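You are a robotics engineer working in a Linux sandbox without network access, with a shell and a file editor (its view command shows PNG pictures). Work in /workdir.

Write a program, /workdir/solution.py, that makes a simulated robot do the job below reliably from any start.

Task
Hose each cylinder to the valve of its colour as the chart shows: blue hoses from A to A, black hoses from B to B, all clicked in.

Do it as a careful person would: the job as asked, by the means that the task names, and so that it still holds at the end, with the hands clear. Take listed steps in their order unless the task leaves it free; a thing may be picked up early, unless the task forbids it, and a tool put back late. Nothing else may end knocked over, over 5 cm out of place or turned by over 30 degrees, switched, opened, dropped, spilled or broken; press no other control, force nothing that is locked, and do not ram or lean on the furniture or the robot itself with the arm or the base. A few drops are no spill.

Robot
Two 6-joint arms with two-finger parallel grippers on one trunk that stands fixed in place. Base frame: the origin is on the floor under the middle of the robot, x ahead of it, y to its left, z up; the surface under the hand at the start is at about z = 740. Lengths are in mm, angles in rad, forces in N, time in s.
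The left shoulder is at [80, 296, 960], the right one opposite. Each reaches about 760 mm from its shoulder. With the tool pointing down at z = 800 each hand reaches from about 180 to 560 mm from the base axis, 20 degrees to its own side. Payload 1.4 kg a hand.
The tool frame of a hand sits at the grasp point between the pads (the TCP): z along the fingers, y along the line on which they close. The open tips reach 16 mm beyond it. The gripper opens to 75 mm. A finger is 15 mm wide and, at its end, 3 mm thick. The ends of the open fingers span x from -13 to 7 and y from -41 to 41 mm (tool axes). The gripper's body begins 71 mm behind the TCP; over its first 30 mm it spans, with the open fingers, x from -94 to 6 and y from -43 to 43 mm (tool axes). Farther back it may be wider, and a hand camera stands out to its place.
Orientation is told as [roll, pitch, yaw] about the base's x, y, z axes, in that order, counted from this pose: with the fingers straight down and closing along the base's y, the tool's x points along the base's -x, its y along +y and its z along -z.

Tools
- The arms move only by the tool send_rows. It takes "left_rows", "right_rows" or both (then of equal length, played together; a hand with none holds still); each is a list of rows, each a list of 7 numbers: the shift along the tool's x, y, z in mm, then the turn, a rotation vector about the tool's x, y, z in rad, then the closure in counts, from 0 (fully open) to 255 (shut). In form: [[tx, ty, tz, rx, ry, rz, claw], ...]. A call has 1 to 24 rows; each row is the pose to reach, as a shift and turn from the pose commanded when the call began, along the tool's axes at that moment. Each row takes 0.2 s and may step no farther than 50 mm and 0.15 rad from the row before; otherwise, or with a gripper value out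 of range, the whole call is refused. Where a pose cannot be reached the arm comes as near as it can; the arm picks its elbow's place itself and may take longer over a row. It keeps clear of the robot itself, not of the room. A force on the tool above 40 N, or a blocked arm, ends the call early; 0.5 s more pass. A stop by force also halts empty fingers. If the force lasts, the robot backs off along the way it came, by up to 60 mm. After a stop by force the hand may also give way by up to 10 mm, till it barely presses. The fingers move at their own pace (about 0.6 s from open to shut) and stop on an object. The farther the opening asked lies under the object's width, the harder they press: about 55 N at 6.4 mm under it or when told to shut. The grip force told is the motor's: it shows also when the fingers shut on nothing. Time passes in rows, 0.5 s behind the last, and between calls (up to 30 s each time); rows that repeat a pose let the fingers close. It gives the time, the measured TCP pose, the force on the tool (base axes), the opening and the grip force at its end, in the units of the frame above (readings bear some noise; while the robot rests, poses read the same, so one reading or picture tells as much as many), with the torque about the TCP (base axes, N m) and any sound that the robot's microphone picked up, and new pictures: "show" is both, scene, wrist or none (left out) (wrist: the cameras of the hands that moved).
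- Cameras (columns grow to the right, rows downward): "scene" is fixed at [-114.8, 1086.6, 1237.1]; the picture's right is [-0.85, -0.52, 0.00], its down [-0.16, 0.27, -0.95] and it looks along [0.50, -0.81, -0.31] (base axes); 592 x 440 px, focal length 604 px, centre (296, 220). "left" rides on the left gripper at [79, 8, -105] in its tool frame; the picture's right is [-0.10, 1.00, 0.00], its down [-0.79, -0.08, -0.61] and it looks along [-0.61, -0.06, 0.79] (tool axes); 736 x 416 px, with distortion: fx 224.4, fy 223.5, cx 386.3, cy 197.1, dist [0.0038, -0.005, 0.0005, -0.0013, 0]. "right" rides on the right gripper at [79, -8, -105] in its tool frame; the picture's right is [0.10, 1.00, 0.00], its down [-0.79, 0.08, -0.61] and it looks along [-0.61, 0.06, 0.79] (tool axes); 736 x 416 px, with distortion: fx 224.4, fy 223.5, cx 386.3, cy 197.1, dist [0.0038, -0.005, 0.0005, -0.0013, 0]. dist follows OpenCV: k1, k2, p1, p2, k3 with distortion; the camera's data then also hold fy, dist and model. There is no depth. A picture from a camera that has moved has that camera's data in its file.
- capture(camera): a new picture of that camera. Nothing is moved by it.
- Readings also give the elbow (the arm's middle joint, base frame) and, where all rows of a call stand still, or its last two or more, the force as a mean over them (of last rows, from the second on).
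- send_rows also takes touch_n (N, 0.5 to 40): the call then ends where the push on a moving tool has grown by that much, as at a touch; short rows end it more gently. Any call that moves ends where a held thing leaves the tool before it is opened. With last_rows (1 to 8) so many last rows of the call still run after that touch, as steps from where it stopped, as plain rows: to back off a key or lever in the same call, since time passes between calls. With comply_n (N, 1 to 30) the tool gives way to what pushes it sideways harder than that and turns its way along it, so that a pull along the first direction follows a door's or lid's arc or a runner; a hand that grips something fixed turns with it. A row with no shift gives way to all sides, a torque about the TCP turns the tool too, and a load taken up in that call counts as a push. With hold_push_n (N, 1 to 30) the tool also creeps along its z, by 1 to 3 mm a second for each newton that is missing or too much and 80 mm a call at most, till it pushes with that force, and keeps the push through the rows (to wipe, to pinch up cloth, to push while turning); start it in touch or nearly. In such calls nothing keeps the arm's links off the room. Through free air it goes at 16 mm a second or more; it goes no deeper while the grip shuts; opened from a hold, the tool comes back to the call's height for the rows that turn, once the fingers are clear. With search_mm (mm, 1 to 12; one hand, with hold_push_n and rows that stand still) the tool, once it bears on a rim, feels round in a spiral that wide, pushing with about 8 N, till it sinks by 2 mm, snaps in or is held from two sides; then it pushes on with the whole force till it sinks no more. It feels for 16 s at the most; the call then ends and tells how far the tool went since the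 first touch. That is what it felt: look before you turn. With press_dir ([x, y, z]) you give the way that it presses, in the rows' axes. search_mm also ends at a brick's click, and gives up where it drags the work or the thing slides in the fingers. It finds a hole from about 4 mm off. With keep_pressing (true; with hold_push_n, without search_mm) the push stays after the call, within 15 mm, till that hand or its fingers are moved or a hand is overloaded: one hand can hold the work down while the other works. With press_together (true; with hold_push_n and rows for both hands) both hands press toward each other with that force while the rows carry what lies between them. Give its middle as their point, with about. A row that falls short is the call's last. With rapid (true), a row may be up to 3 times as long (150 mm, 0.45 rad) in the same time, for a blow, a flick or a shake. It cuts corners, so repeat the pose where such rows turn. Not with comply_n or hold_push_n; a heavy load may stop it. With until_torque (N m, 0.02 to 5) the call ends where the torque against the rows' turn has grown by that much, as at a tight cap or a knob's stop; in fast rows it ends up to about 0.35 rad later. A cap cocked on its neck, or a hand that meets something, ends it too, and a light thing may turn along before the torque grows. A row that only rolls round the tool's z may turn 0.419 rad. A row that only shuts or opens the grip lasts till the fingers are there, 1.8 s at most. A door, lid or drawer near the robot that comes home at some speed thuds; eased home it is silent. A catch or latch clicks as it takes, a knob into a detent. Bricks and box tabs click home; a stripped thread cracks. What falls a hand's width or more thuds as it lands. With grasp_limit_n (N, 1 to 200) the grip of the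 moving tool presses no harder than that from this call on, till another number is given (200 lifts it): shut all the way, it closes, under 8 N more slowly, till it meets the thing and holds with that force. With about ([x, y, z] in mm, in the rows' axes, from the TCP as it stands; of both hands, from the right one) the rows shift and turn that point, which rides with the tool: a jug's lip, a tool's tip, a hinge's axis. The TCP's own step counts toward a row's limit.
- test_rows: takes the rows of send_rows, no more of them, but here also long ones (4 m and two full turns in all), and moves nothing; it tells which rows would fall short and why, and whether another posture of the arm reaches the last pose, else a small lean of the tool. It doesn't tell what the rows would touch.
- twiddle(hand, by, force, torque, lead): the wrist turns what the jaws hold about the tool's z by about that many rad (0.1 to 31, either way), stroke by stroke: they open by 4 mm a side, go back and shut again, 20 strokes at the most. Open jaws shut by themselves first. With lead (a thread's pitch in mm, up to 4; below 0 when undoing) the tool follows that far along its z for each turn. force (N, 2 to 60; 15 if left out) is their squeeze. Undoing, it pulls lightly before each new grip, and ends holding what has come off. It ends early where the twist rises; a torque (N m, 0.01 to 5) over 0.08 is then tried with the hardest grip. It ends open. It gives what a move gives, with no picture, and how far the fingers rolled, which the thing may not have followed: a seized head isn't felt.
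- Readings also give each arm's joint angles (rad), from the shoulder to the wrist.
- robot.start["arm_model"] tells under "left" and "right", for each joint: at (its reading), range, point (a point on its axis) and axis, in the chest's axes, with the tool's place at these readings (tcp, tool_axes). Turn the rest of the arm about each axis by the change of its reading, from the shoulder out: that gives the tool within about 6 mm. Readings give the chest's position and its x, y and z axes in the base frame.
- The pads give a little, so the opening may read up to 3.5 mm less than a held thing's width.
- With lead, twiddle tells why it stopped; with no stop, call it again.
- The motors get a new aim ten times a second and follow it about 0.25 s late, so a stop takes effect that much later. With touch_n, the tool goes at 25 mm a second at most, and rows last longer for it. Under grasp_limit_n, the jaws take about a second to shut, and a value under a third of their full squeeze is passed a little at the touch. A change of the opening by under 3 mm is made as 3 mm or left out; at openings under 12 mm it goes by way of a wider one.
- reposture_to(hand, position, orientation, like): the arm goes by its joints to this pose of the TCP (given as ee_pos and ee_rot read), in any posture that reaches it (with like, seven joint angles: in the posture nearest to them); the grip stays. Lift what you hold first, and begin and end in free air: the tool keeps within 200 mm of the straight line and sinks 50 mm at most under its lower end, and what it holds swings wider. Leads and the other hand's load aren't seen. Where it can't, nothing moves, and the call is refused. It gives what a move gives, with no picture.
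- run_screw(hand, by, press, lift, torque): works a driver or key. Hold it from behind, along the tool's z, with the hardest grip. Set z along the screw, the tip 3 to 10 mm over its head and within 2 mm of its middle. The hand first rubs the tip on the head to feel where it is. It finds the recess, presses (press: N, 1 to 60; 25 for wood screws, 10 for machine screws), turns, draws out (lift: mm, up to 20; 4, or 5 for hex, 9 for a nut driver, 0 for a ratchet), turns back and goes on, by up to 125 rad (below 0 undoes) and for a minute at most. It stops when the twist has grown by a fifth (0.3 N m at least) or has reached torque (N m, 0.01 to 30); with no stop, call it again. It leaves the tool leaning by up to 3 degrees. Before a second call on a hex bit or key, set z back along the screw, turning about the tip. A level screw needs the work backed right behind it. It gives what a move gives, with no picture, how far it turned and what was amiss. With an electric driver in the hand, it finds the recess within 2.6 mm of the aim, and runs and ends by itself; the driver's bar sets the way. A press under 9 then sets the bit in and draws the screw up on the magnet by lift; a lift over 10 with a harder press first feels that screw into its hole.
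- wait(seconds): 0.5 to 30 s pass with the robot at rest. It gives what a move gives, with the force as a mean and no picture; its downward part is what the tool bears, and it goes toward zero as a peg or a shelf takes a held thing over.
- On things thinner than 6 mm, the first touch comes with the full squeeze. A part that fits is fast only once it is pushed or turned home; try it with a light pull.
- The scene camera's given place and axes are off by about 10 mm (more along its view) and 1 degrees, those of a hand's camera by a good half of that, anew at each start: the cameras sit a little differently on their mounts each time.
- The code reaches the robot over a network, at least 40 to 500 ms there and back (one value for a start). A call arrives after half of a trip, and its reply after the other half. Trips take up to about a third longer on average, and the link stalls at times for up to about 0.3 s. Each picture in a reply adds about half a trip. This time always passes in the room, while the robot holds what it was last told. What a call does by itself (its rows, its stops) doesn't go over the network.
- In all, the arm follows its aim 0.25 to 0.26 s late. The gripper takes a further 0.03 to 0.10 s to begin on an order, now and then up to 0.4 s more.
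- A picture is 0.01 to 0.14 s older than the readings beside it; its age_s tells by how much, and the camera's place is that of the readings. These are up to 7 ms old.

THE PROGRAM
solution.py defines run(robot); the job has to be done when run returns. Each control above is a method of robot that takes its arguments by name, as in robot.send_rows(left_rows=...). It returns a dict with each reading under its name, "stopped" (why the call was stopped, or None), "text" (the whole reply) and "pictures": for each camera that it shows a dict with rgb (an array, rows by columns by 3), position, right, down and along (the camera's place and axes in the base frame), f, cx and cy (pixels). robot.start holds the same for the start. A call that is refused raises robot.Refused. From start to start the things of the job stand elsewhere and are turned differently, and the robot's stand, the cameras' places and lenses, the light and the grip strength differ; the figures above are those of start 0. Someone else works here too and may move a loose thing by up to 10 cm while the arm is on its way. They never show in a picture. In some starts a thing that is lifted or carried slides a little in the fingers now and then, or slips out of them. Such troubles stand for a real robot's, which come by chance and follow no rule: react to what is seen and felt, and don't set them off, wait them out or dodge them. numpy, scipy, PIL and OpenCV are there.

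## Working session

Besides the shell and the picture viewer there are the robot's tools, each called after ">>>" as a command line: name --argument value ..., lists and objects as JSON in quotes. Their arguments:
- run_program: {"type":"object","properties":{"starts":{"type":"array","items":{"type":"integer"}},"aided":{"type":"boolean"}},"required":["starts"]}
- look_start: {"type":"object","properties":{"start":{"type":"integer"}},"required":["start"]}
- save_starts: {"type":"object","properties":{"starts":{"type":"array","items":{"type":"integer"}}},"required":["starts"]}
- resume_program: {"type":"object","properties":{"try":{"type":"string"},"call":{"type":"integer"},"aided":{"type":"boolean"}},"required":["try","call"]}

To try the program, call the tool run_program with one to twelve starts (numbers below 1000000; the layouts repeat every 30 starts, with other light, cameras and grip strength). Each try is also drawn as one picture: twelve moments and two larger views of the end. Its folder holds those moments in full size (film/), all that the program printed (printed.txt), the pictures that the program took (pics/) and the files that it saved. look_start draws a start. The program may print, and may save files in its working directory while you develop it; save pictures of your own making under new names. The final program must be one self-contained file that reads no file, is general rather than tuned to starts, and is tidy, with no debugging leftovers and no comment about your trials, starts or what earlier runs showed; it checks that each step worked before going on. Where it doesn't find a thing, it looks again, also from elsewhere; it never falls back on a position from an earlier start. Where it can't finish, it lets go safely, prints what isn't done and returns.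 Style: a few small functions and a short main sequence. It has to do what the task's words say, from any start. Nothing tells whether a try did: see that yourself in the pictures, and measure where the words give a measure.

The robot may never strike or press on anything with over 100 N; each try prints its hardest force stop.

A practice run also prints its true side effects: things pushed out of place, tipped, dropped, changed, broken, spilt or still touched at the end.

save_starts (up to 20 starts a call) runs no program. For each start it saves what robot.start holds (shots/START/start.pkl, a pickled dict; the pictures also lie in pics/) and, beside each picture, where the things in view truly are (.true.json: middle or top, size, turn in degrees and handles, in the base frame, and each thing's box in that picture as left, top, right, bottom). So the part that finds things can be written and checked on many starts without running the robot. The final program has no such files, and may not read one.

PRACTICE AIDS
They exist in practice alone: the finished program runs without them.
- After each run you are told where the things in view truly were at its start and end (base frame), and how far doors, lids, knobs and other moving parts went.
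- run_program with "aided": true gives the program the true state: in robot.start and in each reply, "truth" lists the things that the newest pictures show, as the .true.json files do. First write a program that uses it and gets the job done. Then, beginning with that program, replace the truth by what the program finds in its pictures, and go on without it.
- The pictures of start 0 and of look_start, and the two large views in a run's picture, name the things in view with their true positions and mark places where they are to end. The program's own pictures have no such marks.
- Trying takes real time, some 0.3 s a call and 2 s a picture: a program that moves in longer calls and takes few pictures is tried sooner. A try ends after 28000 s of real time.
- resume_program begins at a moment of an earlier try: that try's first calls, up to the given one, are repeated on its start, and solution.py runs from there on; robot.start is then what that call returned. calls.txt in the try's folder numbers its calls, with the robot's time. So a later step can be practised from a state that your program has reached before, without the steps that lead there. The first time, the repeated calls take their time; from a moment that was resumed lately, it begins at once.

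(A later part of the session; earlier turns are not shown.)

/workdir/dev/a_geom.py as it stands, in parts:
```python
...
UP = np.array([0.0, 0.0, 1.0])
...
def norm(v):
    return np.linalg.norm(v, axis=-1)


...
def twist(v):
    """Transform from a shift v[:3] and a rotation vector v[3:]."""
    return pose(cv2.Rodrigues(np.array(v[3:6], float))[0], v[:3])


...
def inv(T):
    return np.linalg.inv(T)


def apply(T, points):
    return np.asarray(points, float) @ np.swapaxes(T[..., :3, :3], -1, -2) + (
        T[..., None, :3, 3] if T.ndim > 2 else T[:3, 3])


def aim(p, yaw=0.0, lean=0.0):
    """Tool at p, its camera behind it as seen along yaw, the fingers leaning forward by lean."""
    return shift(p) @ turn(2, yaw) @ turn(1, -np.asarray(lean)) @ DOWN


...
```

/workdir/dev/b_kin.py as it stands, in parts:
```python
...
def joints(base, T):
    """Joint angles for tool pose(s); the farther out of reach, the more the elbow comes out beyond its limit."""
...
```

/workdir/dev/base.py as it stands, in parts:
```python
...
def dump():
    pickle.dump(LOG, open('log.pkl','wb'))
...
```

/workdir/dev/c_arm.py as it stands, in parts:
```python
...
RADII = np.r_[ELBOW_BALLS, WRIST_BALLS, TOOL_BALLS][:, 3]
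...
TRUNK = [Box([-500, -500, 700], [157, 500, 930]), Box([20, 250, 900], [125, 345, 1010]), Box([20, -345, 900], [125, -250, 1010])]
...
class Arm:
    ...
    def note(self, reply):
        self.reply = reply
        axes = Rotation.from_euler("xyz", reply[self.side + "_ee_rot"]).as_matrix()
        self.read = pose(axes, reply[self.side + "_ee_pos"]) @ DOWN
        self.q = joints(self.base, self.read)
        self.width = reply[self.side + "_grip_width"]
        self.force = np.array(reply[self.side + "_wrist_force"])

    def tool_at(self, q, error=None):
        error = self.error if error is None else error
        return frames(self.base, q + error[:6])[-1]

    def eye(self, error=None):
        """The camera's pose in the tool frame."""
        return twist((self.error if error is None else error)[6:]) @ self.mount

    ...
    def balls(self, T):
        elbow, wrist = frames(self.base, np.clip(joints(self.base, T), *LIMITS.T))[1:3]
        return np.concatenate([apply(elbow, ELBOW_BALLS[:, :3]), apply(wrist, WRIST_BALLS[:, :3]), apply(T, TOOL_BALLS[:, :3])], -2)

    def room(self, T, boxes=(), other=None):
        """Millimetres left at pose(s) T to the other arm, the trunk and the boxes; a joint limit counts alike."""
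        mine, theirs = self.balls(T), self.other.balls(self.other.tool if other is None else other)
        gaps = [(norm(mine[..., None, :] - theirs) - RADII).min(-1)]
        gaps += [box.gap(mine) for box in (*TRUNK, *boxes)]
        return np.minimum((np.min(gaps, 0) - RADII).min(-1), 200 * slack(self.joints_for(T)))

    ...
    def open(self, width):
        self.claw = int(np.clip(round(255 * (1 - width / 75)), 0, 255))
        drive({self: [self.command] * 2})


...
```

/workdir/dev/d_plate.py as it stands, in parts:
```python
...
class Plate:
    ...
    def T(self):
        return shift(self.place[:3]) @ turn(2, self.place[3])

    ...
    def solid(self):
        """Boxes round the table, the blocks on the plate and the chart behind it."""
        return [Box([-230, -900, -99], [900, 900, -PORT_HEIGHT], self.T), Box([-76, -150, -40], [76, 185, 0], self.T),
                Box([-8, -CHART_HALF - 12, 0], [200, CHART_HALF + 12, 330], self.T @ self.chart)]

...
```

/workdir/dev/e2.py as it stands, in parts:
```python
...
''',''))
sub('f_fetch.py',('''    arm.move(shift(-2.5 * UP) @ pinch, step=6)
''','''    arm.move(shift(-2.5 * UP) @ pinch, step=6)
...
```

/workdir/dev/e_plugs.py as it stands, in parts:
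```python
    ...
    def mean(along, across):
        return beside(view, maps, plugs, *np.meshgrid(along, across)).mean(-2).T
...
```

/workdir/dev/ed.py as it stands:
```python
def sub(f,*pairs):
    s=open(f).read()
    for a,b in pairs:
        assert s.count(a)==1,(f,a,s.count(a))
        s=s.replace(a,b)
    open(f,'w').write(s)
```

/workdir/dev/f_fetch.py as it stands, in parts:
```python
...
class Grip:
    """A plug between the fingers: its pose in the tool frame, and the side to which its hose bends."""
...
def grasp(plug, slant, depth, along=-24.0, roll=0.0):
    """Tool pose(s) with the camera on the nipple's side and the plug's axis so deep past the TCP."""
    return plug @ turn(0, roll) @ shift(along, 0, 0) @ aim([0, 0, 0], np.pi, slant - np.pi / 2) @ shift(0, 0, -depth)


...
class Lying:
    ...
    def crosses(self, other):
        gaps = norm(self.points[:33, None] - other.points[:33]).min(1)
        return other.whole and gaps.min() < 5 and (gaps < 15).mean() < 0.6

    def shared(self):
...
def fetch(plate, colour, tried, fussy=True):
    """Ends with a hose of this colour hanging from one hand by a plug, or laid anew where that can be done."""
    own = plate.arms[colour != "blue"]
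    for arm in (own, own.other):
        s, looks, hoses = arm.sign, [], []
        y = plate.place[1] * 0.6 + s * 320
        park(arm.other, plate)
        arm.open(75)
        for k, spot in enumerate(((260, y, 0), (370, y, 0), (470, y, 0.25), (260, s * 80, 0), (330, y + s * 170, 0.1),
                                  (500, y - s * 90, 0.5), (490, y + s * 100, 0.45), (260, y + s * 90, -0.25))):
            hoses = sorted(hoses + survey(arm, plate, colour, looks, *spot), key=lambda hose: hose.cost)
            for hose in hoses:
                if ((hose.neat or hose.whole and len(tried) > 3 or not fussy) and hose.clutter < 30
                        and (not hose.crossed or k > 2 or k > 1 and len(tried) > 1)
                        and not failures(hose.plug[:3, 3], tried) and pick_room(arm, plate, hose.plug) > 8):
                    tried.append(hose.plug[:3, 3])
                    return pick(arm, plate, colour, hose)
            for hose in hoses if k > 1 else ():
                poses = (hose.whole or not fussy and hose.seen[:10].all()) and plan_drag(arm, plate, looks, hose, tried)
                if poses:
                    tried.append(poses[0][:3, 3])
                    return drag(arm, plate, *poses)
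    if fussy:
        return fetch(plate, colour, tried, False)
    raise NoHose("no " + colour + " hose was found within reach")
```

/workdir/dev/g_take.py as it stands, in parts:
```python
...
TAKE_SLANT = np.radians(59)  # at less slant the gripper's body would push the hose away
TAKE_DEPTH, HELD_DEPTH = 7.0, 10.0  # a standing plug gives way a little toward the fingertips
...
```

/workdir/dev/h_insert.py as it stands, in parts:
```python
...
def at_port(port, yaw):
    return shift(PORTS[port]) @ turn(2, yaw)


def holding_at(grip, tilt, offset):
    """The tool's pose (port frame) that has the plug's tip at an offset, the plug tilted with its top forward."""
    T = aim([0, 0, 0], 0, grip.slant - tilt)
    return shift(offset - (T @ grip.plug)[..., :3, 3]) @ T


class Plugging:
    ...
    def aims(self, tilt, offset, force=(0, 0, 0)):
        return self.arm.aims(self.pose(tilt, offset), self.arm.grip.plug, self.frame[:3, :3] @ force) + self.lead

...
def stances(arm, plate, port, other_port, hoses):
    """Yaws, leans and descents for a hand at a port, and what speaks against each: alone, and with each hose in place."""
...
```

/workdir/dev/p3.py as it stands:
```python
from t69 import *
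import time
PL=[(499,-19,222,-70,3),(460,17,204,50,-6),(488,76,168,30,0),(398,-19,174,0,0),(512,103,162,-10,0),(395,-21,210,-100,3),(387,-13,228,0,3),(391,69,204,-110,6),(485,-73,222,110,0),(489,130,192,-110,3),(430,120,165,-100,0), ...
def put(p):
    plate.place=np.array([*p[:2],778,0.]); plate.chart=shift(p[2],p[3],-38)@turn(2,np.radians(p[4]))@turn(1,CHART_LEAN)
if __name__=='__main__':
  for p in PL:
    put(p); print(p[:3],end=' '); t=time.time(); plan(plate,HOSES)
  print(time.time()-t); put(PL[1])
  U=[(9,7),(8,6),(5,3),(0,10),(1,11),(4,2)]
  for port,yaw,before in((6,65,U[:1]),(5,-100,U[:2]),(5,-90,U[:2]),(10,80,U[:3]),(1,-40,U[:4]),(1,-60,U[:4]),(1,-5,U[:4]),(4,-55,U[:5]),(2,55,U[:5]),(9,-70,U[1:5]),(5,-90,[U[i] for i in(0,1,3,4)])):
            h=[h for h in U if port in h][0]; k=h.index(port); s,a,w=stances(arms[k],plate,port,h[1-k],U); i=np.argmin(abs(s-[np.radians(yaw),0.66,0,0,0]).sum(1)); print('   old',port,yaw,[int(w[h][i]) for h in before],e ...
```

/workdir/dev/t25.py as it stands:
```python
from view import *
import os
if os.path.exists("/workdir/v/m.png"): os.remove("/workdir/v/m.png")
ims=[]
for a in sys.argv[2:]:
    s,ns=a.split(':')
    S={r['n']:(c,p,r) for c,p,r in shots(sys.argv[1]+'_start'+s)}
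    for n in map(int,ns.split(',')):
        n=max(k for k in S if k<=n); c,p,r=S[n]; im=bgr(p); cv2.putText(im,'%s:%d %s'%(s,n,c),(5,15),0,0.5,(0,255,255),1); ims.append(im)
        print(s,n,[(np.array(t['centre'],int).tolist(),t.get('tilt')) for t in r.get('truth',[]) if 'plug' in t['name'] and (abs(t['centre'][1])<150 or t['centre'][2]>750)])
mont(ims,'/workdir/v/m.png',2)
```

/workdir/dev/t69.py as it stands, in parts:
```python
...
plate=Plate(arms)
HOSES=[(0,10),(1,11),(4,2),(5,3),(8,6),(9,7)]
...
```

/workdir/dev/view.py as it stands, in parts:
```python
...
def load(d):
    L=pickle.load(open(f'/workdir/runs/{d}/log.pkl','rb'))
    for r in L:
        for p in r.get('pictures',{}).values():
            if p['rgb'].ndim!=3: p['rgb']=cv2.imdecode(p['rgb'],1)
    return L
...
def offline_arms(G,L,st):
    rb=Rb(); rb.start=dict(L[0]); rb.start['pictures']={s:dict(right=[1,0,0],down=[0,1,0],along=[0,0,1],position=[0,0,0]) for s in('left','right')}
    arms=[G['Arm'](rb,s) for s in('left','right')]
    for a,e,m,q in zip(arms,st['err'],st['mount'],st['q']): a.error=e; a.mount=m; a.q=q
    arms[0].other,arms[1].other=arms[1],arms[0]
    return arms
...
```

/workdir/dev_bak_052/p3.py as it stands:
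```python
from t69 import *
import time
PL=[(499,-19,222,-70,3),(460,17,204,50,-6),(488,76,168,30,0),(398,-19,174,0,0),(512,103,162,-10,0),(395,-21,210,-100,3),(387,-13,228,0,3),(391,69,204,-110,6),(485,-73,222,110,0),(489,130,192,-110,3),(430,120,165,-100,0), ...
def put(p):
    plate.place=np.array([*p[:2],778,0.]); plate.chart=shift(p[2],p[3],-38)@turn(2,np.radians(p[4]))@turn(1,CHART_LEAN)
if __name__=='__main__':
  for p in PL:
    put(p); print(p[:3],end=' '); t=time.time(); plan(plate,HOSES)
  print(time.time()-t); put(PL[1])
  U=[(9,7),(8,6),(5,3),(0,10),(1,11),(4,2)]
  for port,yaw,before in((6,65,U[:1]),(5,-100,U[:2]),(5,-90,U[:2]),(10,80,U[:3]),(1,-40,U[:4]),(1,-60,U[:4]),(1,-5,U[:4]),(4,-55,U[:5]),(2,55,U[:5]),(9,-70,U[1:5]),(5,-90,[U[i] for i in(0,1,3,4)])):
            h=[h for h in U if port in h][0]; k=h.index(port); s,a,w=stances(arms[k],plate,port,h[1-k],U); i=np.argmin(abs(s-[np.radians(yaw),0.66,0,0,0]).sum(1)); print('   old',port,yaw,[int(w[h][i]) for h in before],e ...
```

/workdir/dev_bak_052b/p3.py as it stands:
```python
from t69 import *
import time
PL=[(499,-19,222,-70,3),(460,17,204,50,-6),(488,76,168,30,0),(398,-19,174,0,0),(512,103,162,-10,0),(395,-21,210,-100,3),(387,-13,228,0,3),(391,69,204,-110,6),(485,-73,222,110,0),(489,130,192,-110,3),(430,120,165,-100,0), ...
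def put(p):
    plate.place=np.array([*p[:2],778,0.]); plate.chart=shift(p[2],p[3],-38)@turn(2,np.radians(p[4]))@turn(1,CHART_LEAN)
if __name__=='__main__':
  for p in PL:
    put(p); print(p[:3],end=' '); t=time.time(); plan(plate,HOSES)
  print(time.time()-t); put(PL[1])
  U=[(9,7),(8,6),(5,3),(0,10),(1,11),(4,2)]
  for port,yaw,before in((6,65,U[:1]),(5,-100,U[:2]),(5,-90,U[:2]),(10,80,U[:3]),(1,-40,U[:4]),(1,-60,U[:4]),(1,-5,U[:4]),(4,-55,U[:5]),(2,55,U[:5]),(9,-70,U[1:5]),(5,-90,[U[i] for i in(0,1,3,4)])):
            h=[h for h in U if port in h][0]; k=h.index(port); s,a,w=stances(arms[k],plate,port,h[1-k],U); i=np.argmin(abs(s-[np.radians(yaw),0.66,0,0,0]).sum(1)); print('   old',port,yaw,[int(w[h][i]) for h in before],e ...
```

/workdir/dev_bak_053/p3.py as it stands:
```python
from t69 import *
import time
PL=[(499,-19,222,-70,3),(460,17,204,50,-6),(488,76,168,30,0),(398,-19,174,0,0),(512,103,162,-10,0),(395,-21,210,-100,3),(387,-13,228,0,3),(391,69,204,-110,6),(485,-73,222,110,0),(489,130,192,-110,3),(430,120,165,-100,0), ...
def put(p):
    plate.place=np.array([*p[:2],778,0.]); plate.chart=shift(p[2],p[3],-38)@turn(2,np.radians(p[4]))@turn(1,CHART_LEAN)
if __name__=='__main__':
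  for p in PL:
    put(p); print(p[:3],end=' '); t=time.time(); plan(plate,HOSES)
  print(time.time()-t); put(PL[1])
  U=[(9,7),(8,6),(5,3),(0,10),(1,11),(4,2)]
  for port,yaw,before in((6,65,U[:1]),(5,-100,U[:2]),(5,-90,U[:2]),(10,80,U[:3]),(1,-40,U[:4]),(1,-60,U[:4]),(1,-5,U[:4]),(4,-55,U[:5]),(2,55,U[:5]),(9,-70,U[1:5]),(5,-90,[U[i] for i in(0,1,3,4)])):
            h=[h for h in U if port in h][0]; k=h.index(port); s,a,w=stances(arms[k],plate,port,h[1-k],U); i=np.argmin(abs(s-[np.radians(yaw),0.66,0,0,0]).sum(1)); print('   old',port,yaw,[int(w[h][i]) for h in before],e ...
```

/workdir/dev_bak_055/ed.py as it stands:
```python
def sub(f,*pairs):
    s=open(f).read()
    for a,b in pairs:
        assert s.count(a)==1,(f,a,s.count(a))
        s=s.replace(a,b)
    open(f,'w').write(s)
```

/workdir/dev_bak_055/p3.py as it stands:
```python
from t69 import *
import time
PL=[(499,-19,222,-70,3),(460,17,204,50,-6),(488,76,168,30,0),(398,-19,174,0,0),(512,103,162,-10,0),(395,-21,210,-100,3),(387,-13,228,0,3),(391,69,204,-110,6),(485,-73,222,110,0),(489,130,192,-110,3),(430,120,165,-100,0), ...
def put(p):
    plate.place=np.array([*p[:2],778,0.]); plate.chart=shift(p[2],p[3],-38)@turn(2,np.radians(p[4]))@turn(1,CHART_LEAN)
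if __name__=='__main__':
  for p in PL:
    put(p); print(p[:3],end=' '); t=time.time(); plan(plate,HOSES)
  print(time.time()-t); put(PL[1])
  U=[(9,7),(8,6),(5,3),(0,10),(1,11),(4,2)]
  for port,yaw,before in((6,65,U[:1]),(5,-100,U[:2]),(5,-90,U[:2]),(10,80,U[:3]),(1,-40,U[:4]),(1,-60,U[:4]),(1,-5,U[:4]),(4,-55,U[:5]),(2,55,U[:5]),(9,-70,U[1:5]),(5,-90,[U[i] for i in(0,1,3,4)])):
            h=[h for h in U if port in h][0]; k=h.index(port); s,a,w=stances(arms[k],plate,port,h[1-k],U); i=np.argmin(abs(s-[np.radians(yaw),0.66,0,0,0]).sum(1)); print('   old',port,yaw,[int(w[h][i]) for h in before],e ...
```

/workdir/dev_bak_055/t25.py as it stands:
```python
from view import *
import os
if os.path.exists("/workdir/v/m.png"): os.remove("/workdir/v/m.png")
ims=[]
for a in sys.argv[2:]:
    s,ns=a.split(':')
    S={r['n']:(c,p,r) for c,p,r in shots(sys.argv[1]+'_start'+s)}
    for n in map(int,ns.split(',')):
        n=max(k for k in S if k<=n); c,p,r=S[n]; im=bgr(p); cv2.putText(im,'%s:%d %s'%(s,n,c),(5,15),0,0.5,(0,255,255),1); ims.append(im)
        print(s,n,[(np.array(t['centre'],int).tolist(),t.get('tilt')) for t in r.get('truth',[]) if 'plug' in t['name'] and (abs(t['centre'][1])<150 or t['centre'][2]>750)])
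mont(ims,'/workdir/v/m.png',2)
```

```bash
cd /workdir/dev; python3 - <<'E'
from ed import sub
sub('f_fetch.py',
('''        gaps = norm(self.points[:33, None] - other.points[:33]).min(1)
        return other.whole and gaps.min() < 5 and (gaps < 15).mean() < 0.6
''','''        """Whether its trace cuts that of another hose."""
        gaps = norm(self.points[:, None] - other.points)
        cuts = (gaps < 5) & (abs(np.sin(self.headings[:, None] - other.headings)) > 0.4) & self.seen[:, None] & other.seen
        return other.whole and cuts.any() and (gaps.min(1) < 15).mean() < 0.6
'''),
('''                if ((hose.neat or hose.whole and len(tried) > 3 or not fussy) and hose.clutter < 30
                        and (not hose.crossed or k > 2 or k > 1 and len(tried) > 1)
''','''                crossed = hose.crossed or any(map(hose.crosses, hoses))
                if ((hose.neat or hose.whole and len(tried) > 3 or not fussy) and hose.clutter < 30
                        and (not crossed or k > 2 or k > 1 and len(tried) > 1)
'''))
E
python3 p3.py 2>&1 | head -13; python3 t25.py 055 142:280,282,284,300
```

```text
(499, -19, 222) plan 9,7 0@-85/0@90 | 8,6 11@-65/294@55[-30,30] | 5,3 112@-80[-30,-30]/0@90 | 0,10 0@-90/325@80[-30,-30] | 1,11 223@-35[-30,-30]/1@80 | 4,2 86@-55[-30,30]/318@35[-30,30] |
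(460, 17, 204) plan 9,7 0@-90/0@90 | 8,6 11@-65/294@55[-30,30] | 5,3 112@-80[-30,-30]/0@90 | 0,10 0@-90/305@80[0,-32] | 1,11 223@-35[-30,-30]/1@80 | 4,2 86@-55[-30,30]/318@35[-30,30] |
(488, 76, 168) plan 9,7 0@-90/0@90 | 8,6 11@-65/294@55[-30,30] | 5,3 112@-80[-30,-30]/0@90 | 0,10 0@-90/506@80*[-30,-30] | 1,11 223@-35[-30,-30]/1@80 | 4,2 86@-55[-30,30]/318@35[-30,30] |
(398, -19, 174) plan 9,7 0@-90/0@90 | 8,6 11@-65/294@55[-30,30] | 5,3 112@-80[-30,-30]/0@90 | 4,2 42@-55/295@60[-30,30] | 0,10 23@-90/305@80[0,-32] | 1,11 572@-60*[-30,-30]/1@80 |
(512, 103, 162) plan 0,10 0@-90/556@20* | 9,7 43@-65[0,32]/0@90 | 8,6 11@-65/309@55[-30,30] | 5,3 626@-85*[-45,0]/0@90 | 1,11 223@-35[-30,-30]/7@70 | 4,2 86@-55[-30,30]/318@35[-30,30] |
(395, -21, 210) plan 9,7 0@-90/0@90 | 8,6 11@-65/294@55[-30,30] | 5,3 112@-80[-30,-30]/0@90 | 4,2 42@-55/295@60[-30,30] | 0,10 23@-90/305@80[0,-32] | 1,11 572@-60*[-30,-30]/1@80 |
(387, -13, 228) plan 9,7 0@-90/0@90 | 8,6 11@-65/294@55[-30,30] | 5,3 112@-80[-30,-30]/0@90 | 4,2 42@-55/344@65[0,32] | 0,10 23@-90/305@80[0,-32] | 1,11 614@-65*[-30,-30]/1@80 |
(391, 69, 204) plan 9,7 0@-90/0@90 | 8,6 11@-65/294@55[-30,30] | 5,3 112@-80[-30,-30]/0@90 | 4,2 42@-55/295@60[-30,30] | 0,10 23@-90/305@80[0,-32] | 1,11 572@-60*[-30,-30]/1@80 |
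(485, -73, 222) plan 9,7 0@-85/0@90 | 8,6 11@-65/294@55[-30,30] | 5,3 112@-80[-30,-30]/0@90 | 0,10 0@-90/305@80[0,-32] | 1,11 223@-35[-30,-30]/1@80 | 4,2 86@-55[-30,30]/318@35[-30,30] |
(489, 130, 192) plan 0,10 0@-85/631@20* | 9,7 43@-65[0,32]/0@90 | 8,6 11@-65/309@55[-30,30] | 1,11 223@-35[-30,-30]/1@80 | 5,3 626@-85*[-45,0]/0@90 | 4,2 86@-55[-30,30]/318@35[-30,30] |
(430, 120, 165) plan 9,7 0@-90/0@90 | 8,6 11@-65/294@55[-30,30] | 5,3 112@-80[-30,-30]/0@90 | 0,10 0@-85/325@80[-30,-30] | 1,11 324@-50[-30,-30]/1@80 | 4,2 86@-55[-30,30]/318@35[-30,30] |
(430, -70, 165) plan 9,7 0@-90/0@90 | 8,6 11@-65/294@55[-30,30] | 5,3 112@-80[-30,-30]/0@90 | 4,2 42@-55/294@55[-30,30] | 0,10 23@-90/305@80[0,-32] | 1,11 382@-50[-30,-30]/1@80 |
5.688158273696899
142 280 [([506, 194, 787], 2), ([450, 55, 787], 1), ([450, -40, 787], 3), ([506, 142, 787], 2)]
142 282 [([506, 194, 787], 2), ([450, 55, 787], 1), ([450, -40, 787], 3), ([506, 142, 787], 2)]
142 284 [([506, 194, 787], 2), ([450, 55, 787], 1), ([450, -40, 787], 3), ([506, 142, 787], 2)]
142 288 [([506, 194, 787], 2), ([450, 55, 787], 1), ([450, -40, 787], 3), ([506, 142, 787], 2)]
```

View /workdir/v/m.png

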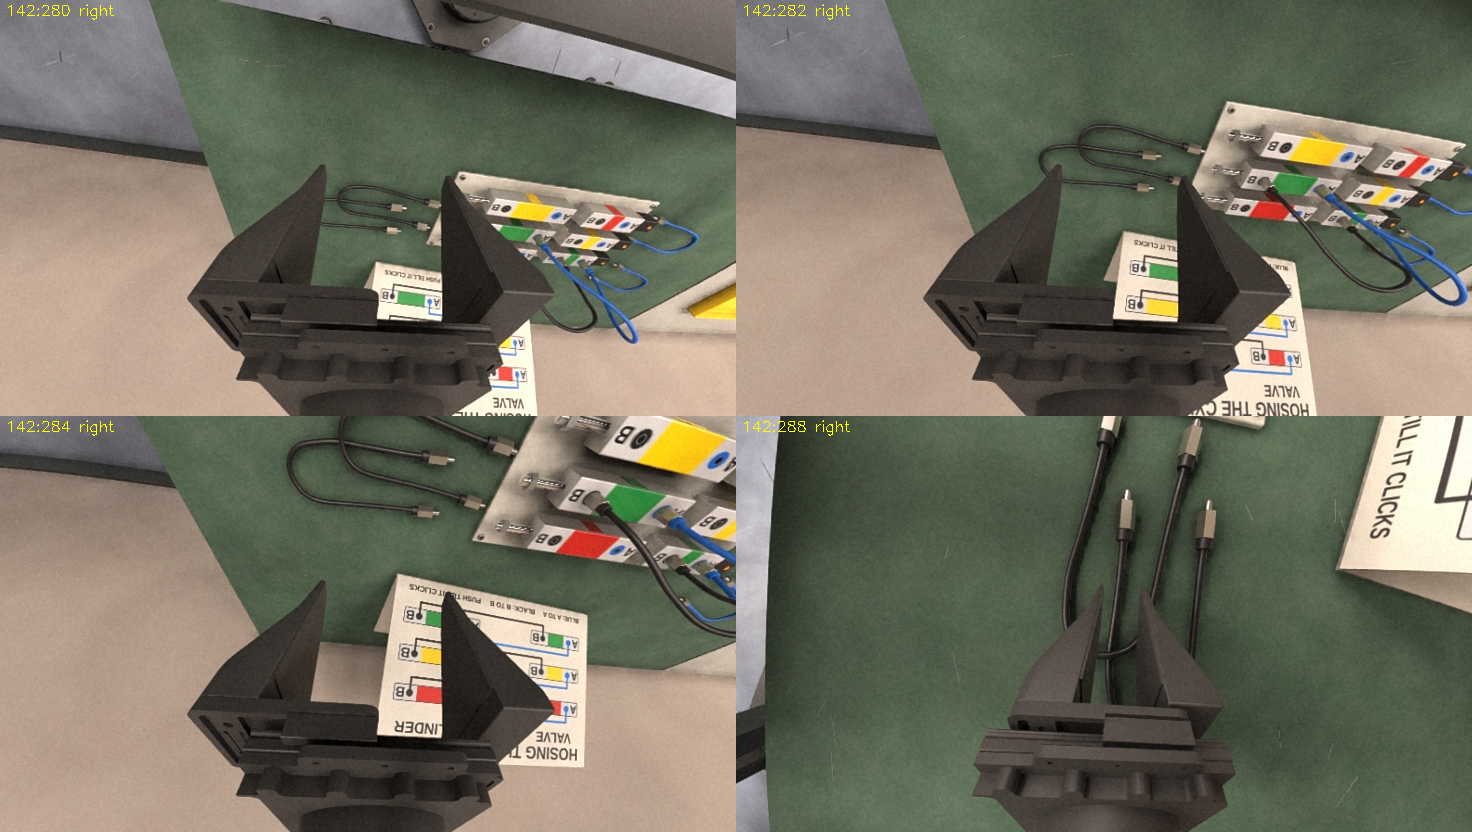

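```bash
cd /workdir/dev; cat > p8.py <<'E'
from p3 import *
arm=arms[0]
for p in [(398,-19,174,0,0),(387,-13,228,0,3),(391,69,204,-110,6),(413,69,204,-110,6)]:
  put(p); print(p[:2])
  grip = Grip(inv(grasp(np.eye(4), TAKE_SLANT, HELD_DEPTH)), 0)
  s,a,w=stances(arm,plate,1,11,HOSES)
  for yaw in (-65,-60,-55,-50,-45):
    o='  %d '%yaw
    for lean in (38,42,46):
        tilt=TAKE_SLANT-np.radians(lean); descent=np.array([-30,-30,0])
        ways = [holding_at(grip, 0 * tilt, [0, 0, -10]), holding_at(grip, tilt, [12, 0, 0])]
        ways += [holding_at(grip, tilt * (170 - z) / 156, descent + z * UP) for z in range(14, 171, 26)]
        P=plate.T@at_port(1,np.radians(yaw))@np.stack(ways)
        i=np.argmin(abs(s-[np.radians(yaw),np.radians(lean),*descent]).sum(1))
        o+='| %s %4d+%4d '%(arm.room(P,plate.solid[2:],aim([300,-400,900])).round()[:4].astype(int),a[i],sum(w[h][i] for h in HOSES if h!=(1,11)))
    o+=' push '+str([int(arm.room(arm.tool_at(arm.aims(P[0],grip.plug,[f,0,-22])),(),aim([300,-400,900]))) for f in range(6)])
    print(o)
E
python3 p8.py
```

```text
(398, -19)
  -65 | [ 38 111  68  66]   53+ 648 | [ 38 102  66  65]  153+ 461 | [38 89 58 60]  847+ 327  push [4, 10, 16, 21, 23, 24]
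  -60 | [ 28 103  56  54]   58+ 581 | [28 97 54 53]  158+ 414 | [28 83 52 51]  852+ 273  push [-8, -2, 2, 8, 13, 14]
  -55 | [20 94 45 43] 2427+ 437 | [20 91 43 41] 2526+ 376 | [20 78 40 40] 3220+ 235  push [-18, -14, -9, -3, 1, 5]
  -50 | [12 85 35 32] 11625+ 310 | [12 82 32 30] 11724+ 320 | [12 73 30 29] 12419+ 204  push [-18, -18, -18, -14, -9, -4]
  -45 | [ 6 77 26 23] 13273+ 317 | [ 6 74 23 21] 13372+ 253 | [ 6 70 20 19] 14066+ 158  push [-18, -18, -18, -18, -18, -13]
(387, -13)
  -65 | [ 28 102  57  55]   53+ 648 | [28 93 55 54]  153+ 461 | [28 81 49 52]  847+ 327  push [-4, 0, 6, 12, 13, 14]
  -60 | [18 92 45 43] 1281+ 581 | [18 88 43 42] 1380+ 414 | [18 75 41 40] 2075+ 273  push [-17, -12, -6, -1, 3, 4]
  -55 | [10 83 34 32] 10805+ 437 | [10 80 32 30] 10905+ 376 | [10 70 29 29] 11599+ 235  push [-18, -18, -18, -13, -8, -3]
  -50 | [ 3 74 24 21] 13451+ 310 | [ 3 71 21 19] 13550+ 320 | [ 3 65 19 18] 14244+ 204  push [-18, -18, -18, -18, -18, -14]
  -45 | [-3 66 15 12] 16930+ 317 | [-3 63 12 10] 17029+ 253 | [-3 60  9  8] 17723+ 158  push [-23, -21, -20, -19, -18, -18]
(391, 69)
  -65 | [36 88 57 59]   53+ 648 | [36 78 48 54]  153+ 461 | [36 68 39 46]  847+ 327  push [2, 9, 16, 21, 23, 24]
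  -60 | [23 84 49 47]   58+ 581 | [23 72 42 46]  158+ 414 | [23 62 33 36]  852+ 273  push [-14, -7, 0, 6, 10, 11]
  -55 | [12 80 38 36] 7182+ 437 | [12 68 36 34] 7281+ 376 | [12 56 26 27] 7975+ 235  push [-18, -18, -16, -9, -2, 0]
  -50 | [ 2 77 28 25] 13488+ 310 | [ 2 64 25 23] 13587+ 320 | [ 2 51 19 20] 14282+ 204  push [-18, -18, -18, -18, -17, -10]
  -45 | [-5 70 19 16] 15699+ 317 | [-5 61 16 14] 15799+ 253 | [-5 48 13 12] 16493+ 158  push [-21, -20, -19, -18, -18, -18]
(413, 69)
  -65 | [ 56 103  72  74]   53+ 648 | [56 96 63 67]  153+ 461 | [56 86 54 59]  847+ 327  push [22, 30, 37, 41, 43, 44]
  -60 | [ 43 100  66  68]   58+ 581 | [43 90 56 59]  158+ 414 | [43 79 46 51]  852+ 273  push [5, 12, 19, 26, 29, 30]
  -55 | [31 97 60 58]   64+ 437 | [31 85 50 54]  164+ 376 | [31 73 40 45]  858+ 235  push [-9, -2, 3, 10, 17, 18]
  -50 | [21 94 50 47] 2663+ 310 | [21 81 46 45] 2762+ 320 | [21 68 35 39] 3456+ 204  push [-18, -16, -10, -3, 2, 8]
  -45 | [12 91 41 38] 13006+ 317 | [12 77 38 36] 13105+ 253 | [12 64 31 34] 13799+ 158  push [-18, -18, -18, -16, -10, -3]
```

```bash
cd /workdir/dev; cat ../runs/05[2-5]_*/notes.txt | grep '>>' | sed -E 's/^\[[0-9]+ [0-9]+s\] +//; s/[0-9.]+/N/g' | sort | uniq -c | sort -rn | head -20 | cut -c1-260; head -30 t102.py
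```

```text
    347 >> heard: snap
     95 >> stopped in row N (left hand): the force on the tool passed its limit at N N (the readings are from after the stop); the commanded pose is now the measured one
     71 >> left hand out of reach, approached as far as the arm can: row N (row N: the arm would meet the robot's body; short by N mm and N rad)
     34 >> right hand out of reach, approached as far as the arm can: row N (row N: the arm would meet the robot's body; short by N mm and N rad)
     28 >> stopped in row N (right hand): the arm was blocked; the commanded pose is now the measured one
     25 >> stopped in row N (left hand): the arm was blocked (hand on something outside); the commanded pose is now the measured one
     19 >> stopped in row N (left hand): the arm was blocked; the commanded pose is now the measured one
      8 >> heard: snap | stopped in row N (left hand): the force on the tool passed its limit at N N (the readings are from after the stop); the commanded pose is now the measured one
      5 >> heard: snap | stopped in row N (right hand): the force on the tool passed its limit at N N (the readings are from after the stop); the commanded pose is now the measured one
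      3 >> stopped in row N (right hand): the held thing left the tool; the commanded pose is now the measured one
      3 >> left hand out of reach, approached as far as the arm can: row N (row N: the arm can't take that pose from this posture; short by N mm and N rad)
      2 >> stopped in row N (right hand): the force on the tool passed its limit at N N (the readings are from after the stop); the commanded pose is now the measured one
      2 >> stopped in row N (right hand): the arm was blocked (hand on something outside); the commanded pose is now the measured one
      2 >> stopped in row N (left hand): the held thing left the tool; the commanded pose is now the measured one
      1 >> right hand out of reach, approached as far as the arm can: row N (row N: the arm would meet the robot's body; short by N mm and N rad) | stopped in row N (right hand): the arm was blocked; the commanded pose is now the measured one
      1 >> right hand out of reach, approached as far as the arm can: row N (row N: the arm can't take that pose from this posture; short by N mm and N rad)
      1 >> left hand out of reach, approached as far as the arm can: row N (row N: the arm would meet the robot's body; short by N mm and N rad) | stopped in row N (left hand): the arm was blocked; the commanded pose is now the measured one
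      1 >> heard: thud
      1 >> heard: snap | stopped in row N (right hand): the arm was blocked; the commanded pose is now the measured one
      1 >> heard: snap | stopped in row N (left hand): the arm was blocked; the commanded pose is now the measured one
# commanded against read joints
from t42 import *
import sys
L,arms,plate=setup(sys.argv[1]); side=sys.argv[2]; a,b=map(int,sys.argv[3:5]); arm=arms[side=='right']
st=[r for r in L if r.get('st') and r['n']<=a][-1]; cmd=st['st']['cmd'][side=='right']
for r in L:
    if r['n']<=st['n'] or not r.get('call'): continue
    if r['n']>b: break
    rows=r['kw'].get(side+'_rows')
    if rows:
        allq=np.array([joints(arm.base,cmd@twist(x[:6])) for x in rows]); cmd=cmd@twist(rows[-1][:6]); arm.note(r)
        if r['n']>=a: print(r['n'],len(rows),'q',arm.q.round(2),'cmd-q',((allq[-1]-arm.q)*1000).round(),'F',arm.force.round(),'slack %.2f room %.0f'%(slack(allq).min(),arm.room(arm.tool_at(allq)).min()),'elb',np.round(r[side+'_elbow']))
    if r['call']=='reposture_to' and r['kw']['hand']==side: arm.note(r); cmd=arm.read
```

```bash
cd /workdir/dev; cat > t106.py <<'E'
# trunk gap of commanded rows, as read and as calibrated, against "would meet the body"
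from t42 import *
import re
from multiprocessing import Pool
def job(d):
    L=pickle.load(open(f'/workdir/runs/{d}/log.pkl','rb')); c=[r for r in L if r.get('tag')=='cal']
    if not c: return []
    arms=offline_arms(G,L,c[0]['st']); cmd=None; out=[]
    for r in L:
        if r.get('st'): cmd=list(r['st']['cmd']); continue
        if cmd is None or not r.get('call'): continue
        if r['call']=='reposture_to':
            k=r['kw']['hand']=='right'; arms[k].note(r); cmd[k]=arms[k].read; continue
        if r['call']!='send_rows': continue
        for k,arm in enumerate(arms):
            rows=r['kw'].get(arm.side+'_rows')
            if not rows: continue
            P=np.array([cmd[k]@twist(x[:6]) for x in rows]); cmd[k]=P[-1]
            m=re.search(arm.side+r' hand out of reach.*?\(row (\d+): the arm would meet the robot.s body; short by (\S+) mm',r['text'])
            def gap(P):
                b=arm.balls(P); g=np.array([box.gap(b)-RADII for box in TRUNK]); return g
            a=gap(P); b=gap(arm.tool_at(joints(arm.base,P)))
            if m: i=int(m[1])-1; out.append((d,r['n'],k,1,a[:,i].min(),b[:,i].min(),float(m[2]),np.unravel_index(a[:,i].argmin(),a[:,i].shape),P[i]))
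            elif a.min()<15 and not r['stopped'] and 'out of reach' not in r['text']:
                j=np.unravel_index(a.argmin(),a.shape); out.append((d,r['n'],k,0,a.min(),b.min(),0,(j[0],j[2]),P[j[1]]))
    return out
if __name__=='__main__':
    ds=[d.split('/')[-1] for r in sys.argv[1].split(',') for d in sorted(glob.glob('/workdir/runs/%s_*'%r))]
    R=sum(Pool(2).map(job,ds,1),[]); pickle.dump(R,open('/workdir/v/trunk.pkl','wb'))
    for key in sorted(set(tuple(map(int,r[7])) for r in R)):
        for hit in (1,0):
            x=np.array([r[4:7] for r in R if r[3]==hit and tuple(r[7])==key])
            if len(x): print(key,hit,len(x),'read',np.percentile(x[:,0]+x[:,2],[0,5,25,50,75,95,100]).round(),'cal',np.percentile(x[:,1]+x[:,2],[0,5,25,50,75,95,100]).round())
E
time python3 t106.py 052,053,055
```

```text
(0, 0) 1 1 read [158. 158. 158. 158. 158. 158. 158.] cal [155. 155. 155. 155. 155. 155. 155.]
(0, 0) 0 6 read [-48. -48. -48. -48. -31. -26. -26.] cal [-48. -48. -48. -48. -28. -21. -21.]
(0, 1) 0 3 read [-48. -42. -19.   9.  10.  10.  10.] cal [-48. -42. -20.   8.   9.   9.   9.]
(0, 2) 1 16 read [-38. -38. -10.  -4.  19.  40.  49.] cal [-38. -38. -10.  -2.  21.  36.  45.]
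(0, 2) 0 221 read [-48. -22.   5.  10.  13.  14.  15.] cal [-48. -20.   1.   8.  12.  16.  18.]
(0, 7) 0 15 read [-38. -38. -38. -38. -37. -29. -29.] cal [-38. -38. -38. -38. -33. -27. -26.]
(0, 8) 1 2 read [-0. -0. -0.  0.  1.  1.  1.] cal [2. 2. 3. 4. 5. 6. 6.]
(0, 8) 0 21 read [-15. -14. -13.  -9.   5.   7.   7.] cal [-12. -12.  -8.  -8.   1.  15.  15.]
(0, 9) 1 14 read [-9. -9. -6. -5. -1. 21. 24.] cal [-5. -4. -2.  1.  3. 26. 27.]
(0, 9) 0 63 read [-20. -14.   0.   2.   5.  13.  14.] cal [-21.  -9.  -1.   5.  11.  15.  17.]
(0, 10) 1 13 read [-14.  -3.   6.  11.  14.  19.  23.] cal [-14.  -2.   8.  13.  14.  25.  30.]
(0, 10) 0 59 read [-20.  -0.   5.  12.  14.  14.  15.] cal [-20.  -0.   8.  11.  11.  17.  20.]
(0, 11) 1 6 read [11. 11. 11. 11. 12. 12. 12.] cal [12. 12. 13. 13. 13. 14. 14.]
(0, 11) 0 69 read [-20. -20.   1.   5.   8.  13.  14.] cal [-20. -20.   1.   2.   8.  11.  17.]
(0, 12) 1 10 read [-1. -1.  2.  3.  4.  8.  9.] cal [-0.  1.  3.  5.  8. 13. 16.]
(0, 12) 0 127 read [-8. -3.  3.  5.  8. 15. 15.] cal [-8. -3. -1.  1.  9. 14. 19.]
(0, 13) 1 18 read [-5. -4. -0.  1.  2.  9. 20.] cal [-4. -2.  2.  4.  7. 15. 24.]
(0, 13) 0 110 read [-8. -6. -1.  2.  8. 13. 15.] cal [-8. -5. -2.  0.  7. 17. 20.]
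(0, 14) 0 76 read [-26. -26. -26. -26. -15.  14.  15.] cal [-26. -26. -26. -26. -15.  12.  20.]
(0, 15) 0 19 read [-14. -14. -14. -14.  -8.   5.   7.] cal [-14. -14. -14. -14.  -4.  13.  14.]
(0, 17) 1 26 read [-6. -1.  6.  9. 13. 36. 39.] cal [-6. -1.  8.  8. 16. 27. 30.]
(0, 17) 0 487 read [-18. -18.  -3.   2.   9.  14.  15.] cal [-18. -18.  -3.   1.   5.  15.  30.]
(1, 1) 0 2 read [-29. -27. -19.  -9.   1.   9.  11.] cal [-30. -28. -20. -11.  -2.   6.   8.]
(1, 10) 0 1 read [15. 15. 15. 15. 15. 15. 15.] cal [10. 10. 10. 10. 10. 10. 10.]
(1, 17) 0 5 read [ 1.  1.  1.  1.  2. 12. 14.] cal [ 2.  2.  2.  4.  5. 14. 17.]
(2, 7) 1 1 read [-22. -22. -22. -22. -22. -22. -22.] cal [-26. -26. -26. -26. -26. -26. -26.]
(2, 7) 0 7 read [-38. -38. -38. -38. -38. -38. -38.] cal [-38. -38. -38. -38. -38. -38. -38.]
(2, 9) 0 1 read [12. 12. 12. 12. 12. 12. 12.] cal [18. 18. 18. 18. 18. 18. 18.]
(2, 11) 0 1 read [14. 14. 14. 14. 14. 14. 14.] cal [20. 20. 20. 20. 20. 20. 20.]
(2, 14) 0 7 read [-26. -26. -24. -20. -15. -10.  -9.] cal [-26. -25. -21. -17. -13.  -7.  -6.]
(2, 17) 0 6 read [ 9. 10. 10. 12. 13. 15. 15.] cal [ 9.  9. 10. 11. 13. 15. 16.]
real	0m10.457s
user	0m17.387s
sys	0m2.349s
```

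```bash
cd /workdir/dev; cat > t107.py <<'E'
from t69 import *
R=pickle.load(open('/workdir/v/trunk.pkl','rb')); seen=set()
for r in sorted(R,key=lambda r:r[4]):
    if tuple(r[7])==(0,17) and r[4]<8 or tuple(r[7])==(0,17) and r[3]:
        P=r[8]; c=apply(P,[90,0,-116]); key=(r[0],r[3],tuple((c/6).round()))
        if key in seen or c[1]<20 or r[2]: continue
        seen.add(key); print(r[0][:3],r[0][9:],r[1],'HIT %.0f'%r[6] if r[3] else '   -  ','gap %.0f cal %.0f'%r[4:6],c.round().astype(int),'yaw %.0f lean %.0f'%(np.degrees(np.arctan2(-P[1,0],-P[0,0])),np.degrees(np.arccos(-P[2,2]))))
E
python3 t107.py | head -70
```

```text
053 113 720    -   gap -18 cal -18 [146 209 793] yaw -40 lean 11
053 113 722    -   gap -18 cal -18 [154 202 778] yaw -39 lean 18
053 113 724    -   gap -18 cal -18 [149 206 769] yaw -40 lean 21
053 113 726    -   gap -18 cal -18 [145 210 760] yaw -40 lean 23
053 113 728    -   gap -18 cal -18 [153 204 798] yaw -39 lean 9
053 121 804    -   gap -18 cal -18 [157 230 870] yaw -36 lean 19
053 123 1086    -   gap -18 cal -18 [157 312 925] yaw -44 lean 19
053 123 1087    -   gap -18 cal -18 [146 320 926] yaw -45 lean 11
053 123 1092    -   gap -18 cal -18 [155 291 906] yaw -43 lean 28
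053 123 1133    -   gap -18 cal -18 [126 320 892] yaw -45 lean 3
053 123 1134    -   gap -18 cal -18 [145 301 905] yaw -45 lean 10
053 123 1139    -   gap -18 cal -18 [155 285 899] yaw -44 lean 25
053 123 1141    -   gap -18 cal -18 [143 293 917] yaw -42 lean 31
053 123 1148    -   gap -18 cal -18 [129 314 897] yaw -45 lean 3
053 123 1149    -   gap -18 cal -18 [143 297 903] yaw -45 lean 9
053 123 1152    -   gap -18 cal -18 [152 286 902] yaw -43 lean 26
053 123 1154    -   gap -18 cal -18 [138 296 923] yaw -42 lean 33
053 123 1165    -   gap -18 cal -18 [130 312 896] yaw -45 lean 4
053 123 1166    -   gap -18 cal -18 [142 296 903] yaw -45 lean 9
053 123 1169    -   gap -18 cal -18 [153 289 903] yaw -43 lean 27
053 123 1182    -   gap -18 cal -18 [152 287 903] yaw -43 lean 27
053 123 1196    -   gap -18 cal -18 [145 299 900] yaw -45 lean 9
053 123 1201    -   gap -18 cal -18 [156 287 899] yaw -43 lean 25
053 123 1205    -   gap -18 cal -18 [146 296 922] yaw -42 lean 31
053 123 1209    -   gap -18 cal -16 [143 297 930] yaw -41 lean 34
053 123 1221    -   gap -18 cal -18 [149 300 904] yaw -45 lean 7
053 123 1223    -   gap -18 cal -18 [151 301 902] yaw -45 lean 8
053 123 1230    -   gap -18 cal -18 [144 292 914] yaw -42 lean 30
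053 123 1232    -   gap -18 cal -18 [141 299 927] yaw -42 lean 34
053 123 1253    -   gap -18 cal -18 [139 296 920] yaw -42 lean 32
053 123 1266    -   gap -18 cal -18 [132 312 890] yaw -45 lean 3
053 123 1267    -   gap -18 cal -18 [145 296 897] yaw -45 lean 8
053 123 1283    -   gap -18 cal -18 [132 316 896] yaw -45 lean 3
053 123 1312    -   gap -18 cal -18 [131 298 929] yaw -41 lean 34
053 123 1316    -   gap -18 cal -18 [148 295 899] yaw -45 lean 6
053 127 788    -   gap -18 cal -18 [151 280 795] yaw -36 lean 21
053 123 1234    -   gap -17 cal -15 [141 301 931] yaw -42 lean 35
053 123 1280    -   gap -15 cal -15 [134 303 933] yaw -41 lean 35
052 74 973    -   gap -15 cal -18 [160 419 801] yaw -49 lean 59
053 123 1211    -   gap -15 cal -14 [141 299 933] yaw -41 lean 33
053 123 1181    -   gap -14 cal -17 [161 282 895] yaw -44 lean 23
053 123 1250    -   gap -12 cal -15 [163 280 891] yaw -44 lean 22
053 123 1091    -   gap -12 cal -14 [163 287 898] yaw -44 lean 25
053 123 1273    -   gap -11 cal -14 [164 285 893] yaw -44 lean 22
053 123 1136    -   gap -10 cal -12 [165 280 898] yaw -43 lean 23
053 123 1089    -   gap -10 cal -13 [165 287 903] yaw -43 lean 26
053 123 1225    -   gap -10 cal -12 [165 280 896] yaw -43 lean 23
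053 123 1286    -   gap -10 cal -12 [165 278 896] yaw -43 lean 23
053 121 800    -   gap -8 cal -5 [167 224 859] yaw -36 lean 14
053 121 787    -   gap -8 cal -2 [167 231 796] yaw -36 lean 25
052 96 635    -   gap -6 cal -0 [169 260 778] yaw -35 lean 21
053 124 610    -   gap -6 cal -2 [169 245 762] yaw -26 lean 17
053 92 334    -   gap -5 cal -5 [157 166 943] yaw -67 lean 18
055 141 801    -   gap -5 cal 4 [170 195 928] yaw 25 lean 48
055 127 1266    -   gap -4 cal -1 [171 249 798] yaw -53 lean 23
055 127 1228    -   gap -3 cal -1 [172 250 804] yaw -53 lean 21
055 127 1005    -   gap -3 cal -2 [172 244 772] yaw -49 lean 31
055 127 1260    -   gap -3 cal -2 [172 247 778] yaw -50 lean 31
052 71 1230    -   gap -3 cal 1 [151 154 945] yaw -65 lean 22
053 121 788    -   gap -3 cal 2 [172 227 801] yaw -36 lean 25
052 71 1228    -   gap -3 cal 1 [137 144 945] yaw -57 lean 23
053 130 848    -   gap -3 cal -1 [172 248 740] yaw -45 lean 40
055 127 1188    -   gap -3 cal -1 [172 251 795] yaw -52 lean 24
053 130 842    -   gap -3 cal -1 [172 256 774] yaw -50 lean 29
053 92 333    -   gap -3 cal -1 [142 167 945] yaw -61 lean 17
053 71 68    -   gap -3 cal 1 [136 144 945] yaw -57 lean 23
052 71 769    -   gap -2 cal 2 [152 154 946] yaw -65 lean 22
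053 130 321    -   gap -2 cal 0 [173 165 923] yaw -67 lean 26
053 133 643    -   gap -2 cal 1 [173 238 758] yaw -24 lean 21
052 74 321    -   gap -2 cal -0 [145 170 946] yaw -61 lean 17Exception ignored on flushing sys.stdout:
BrokenPipeError: [Errno 32] Broken pipe
```

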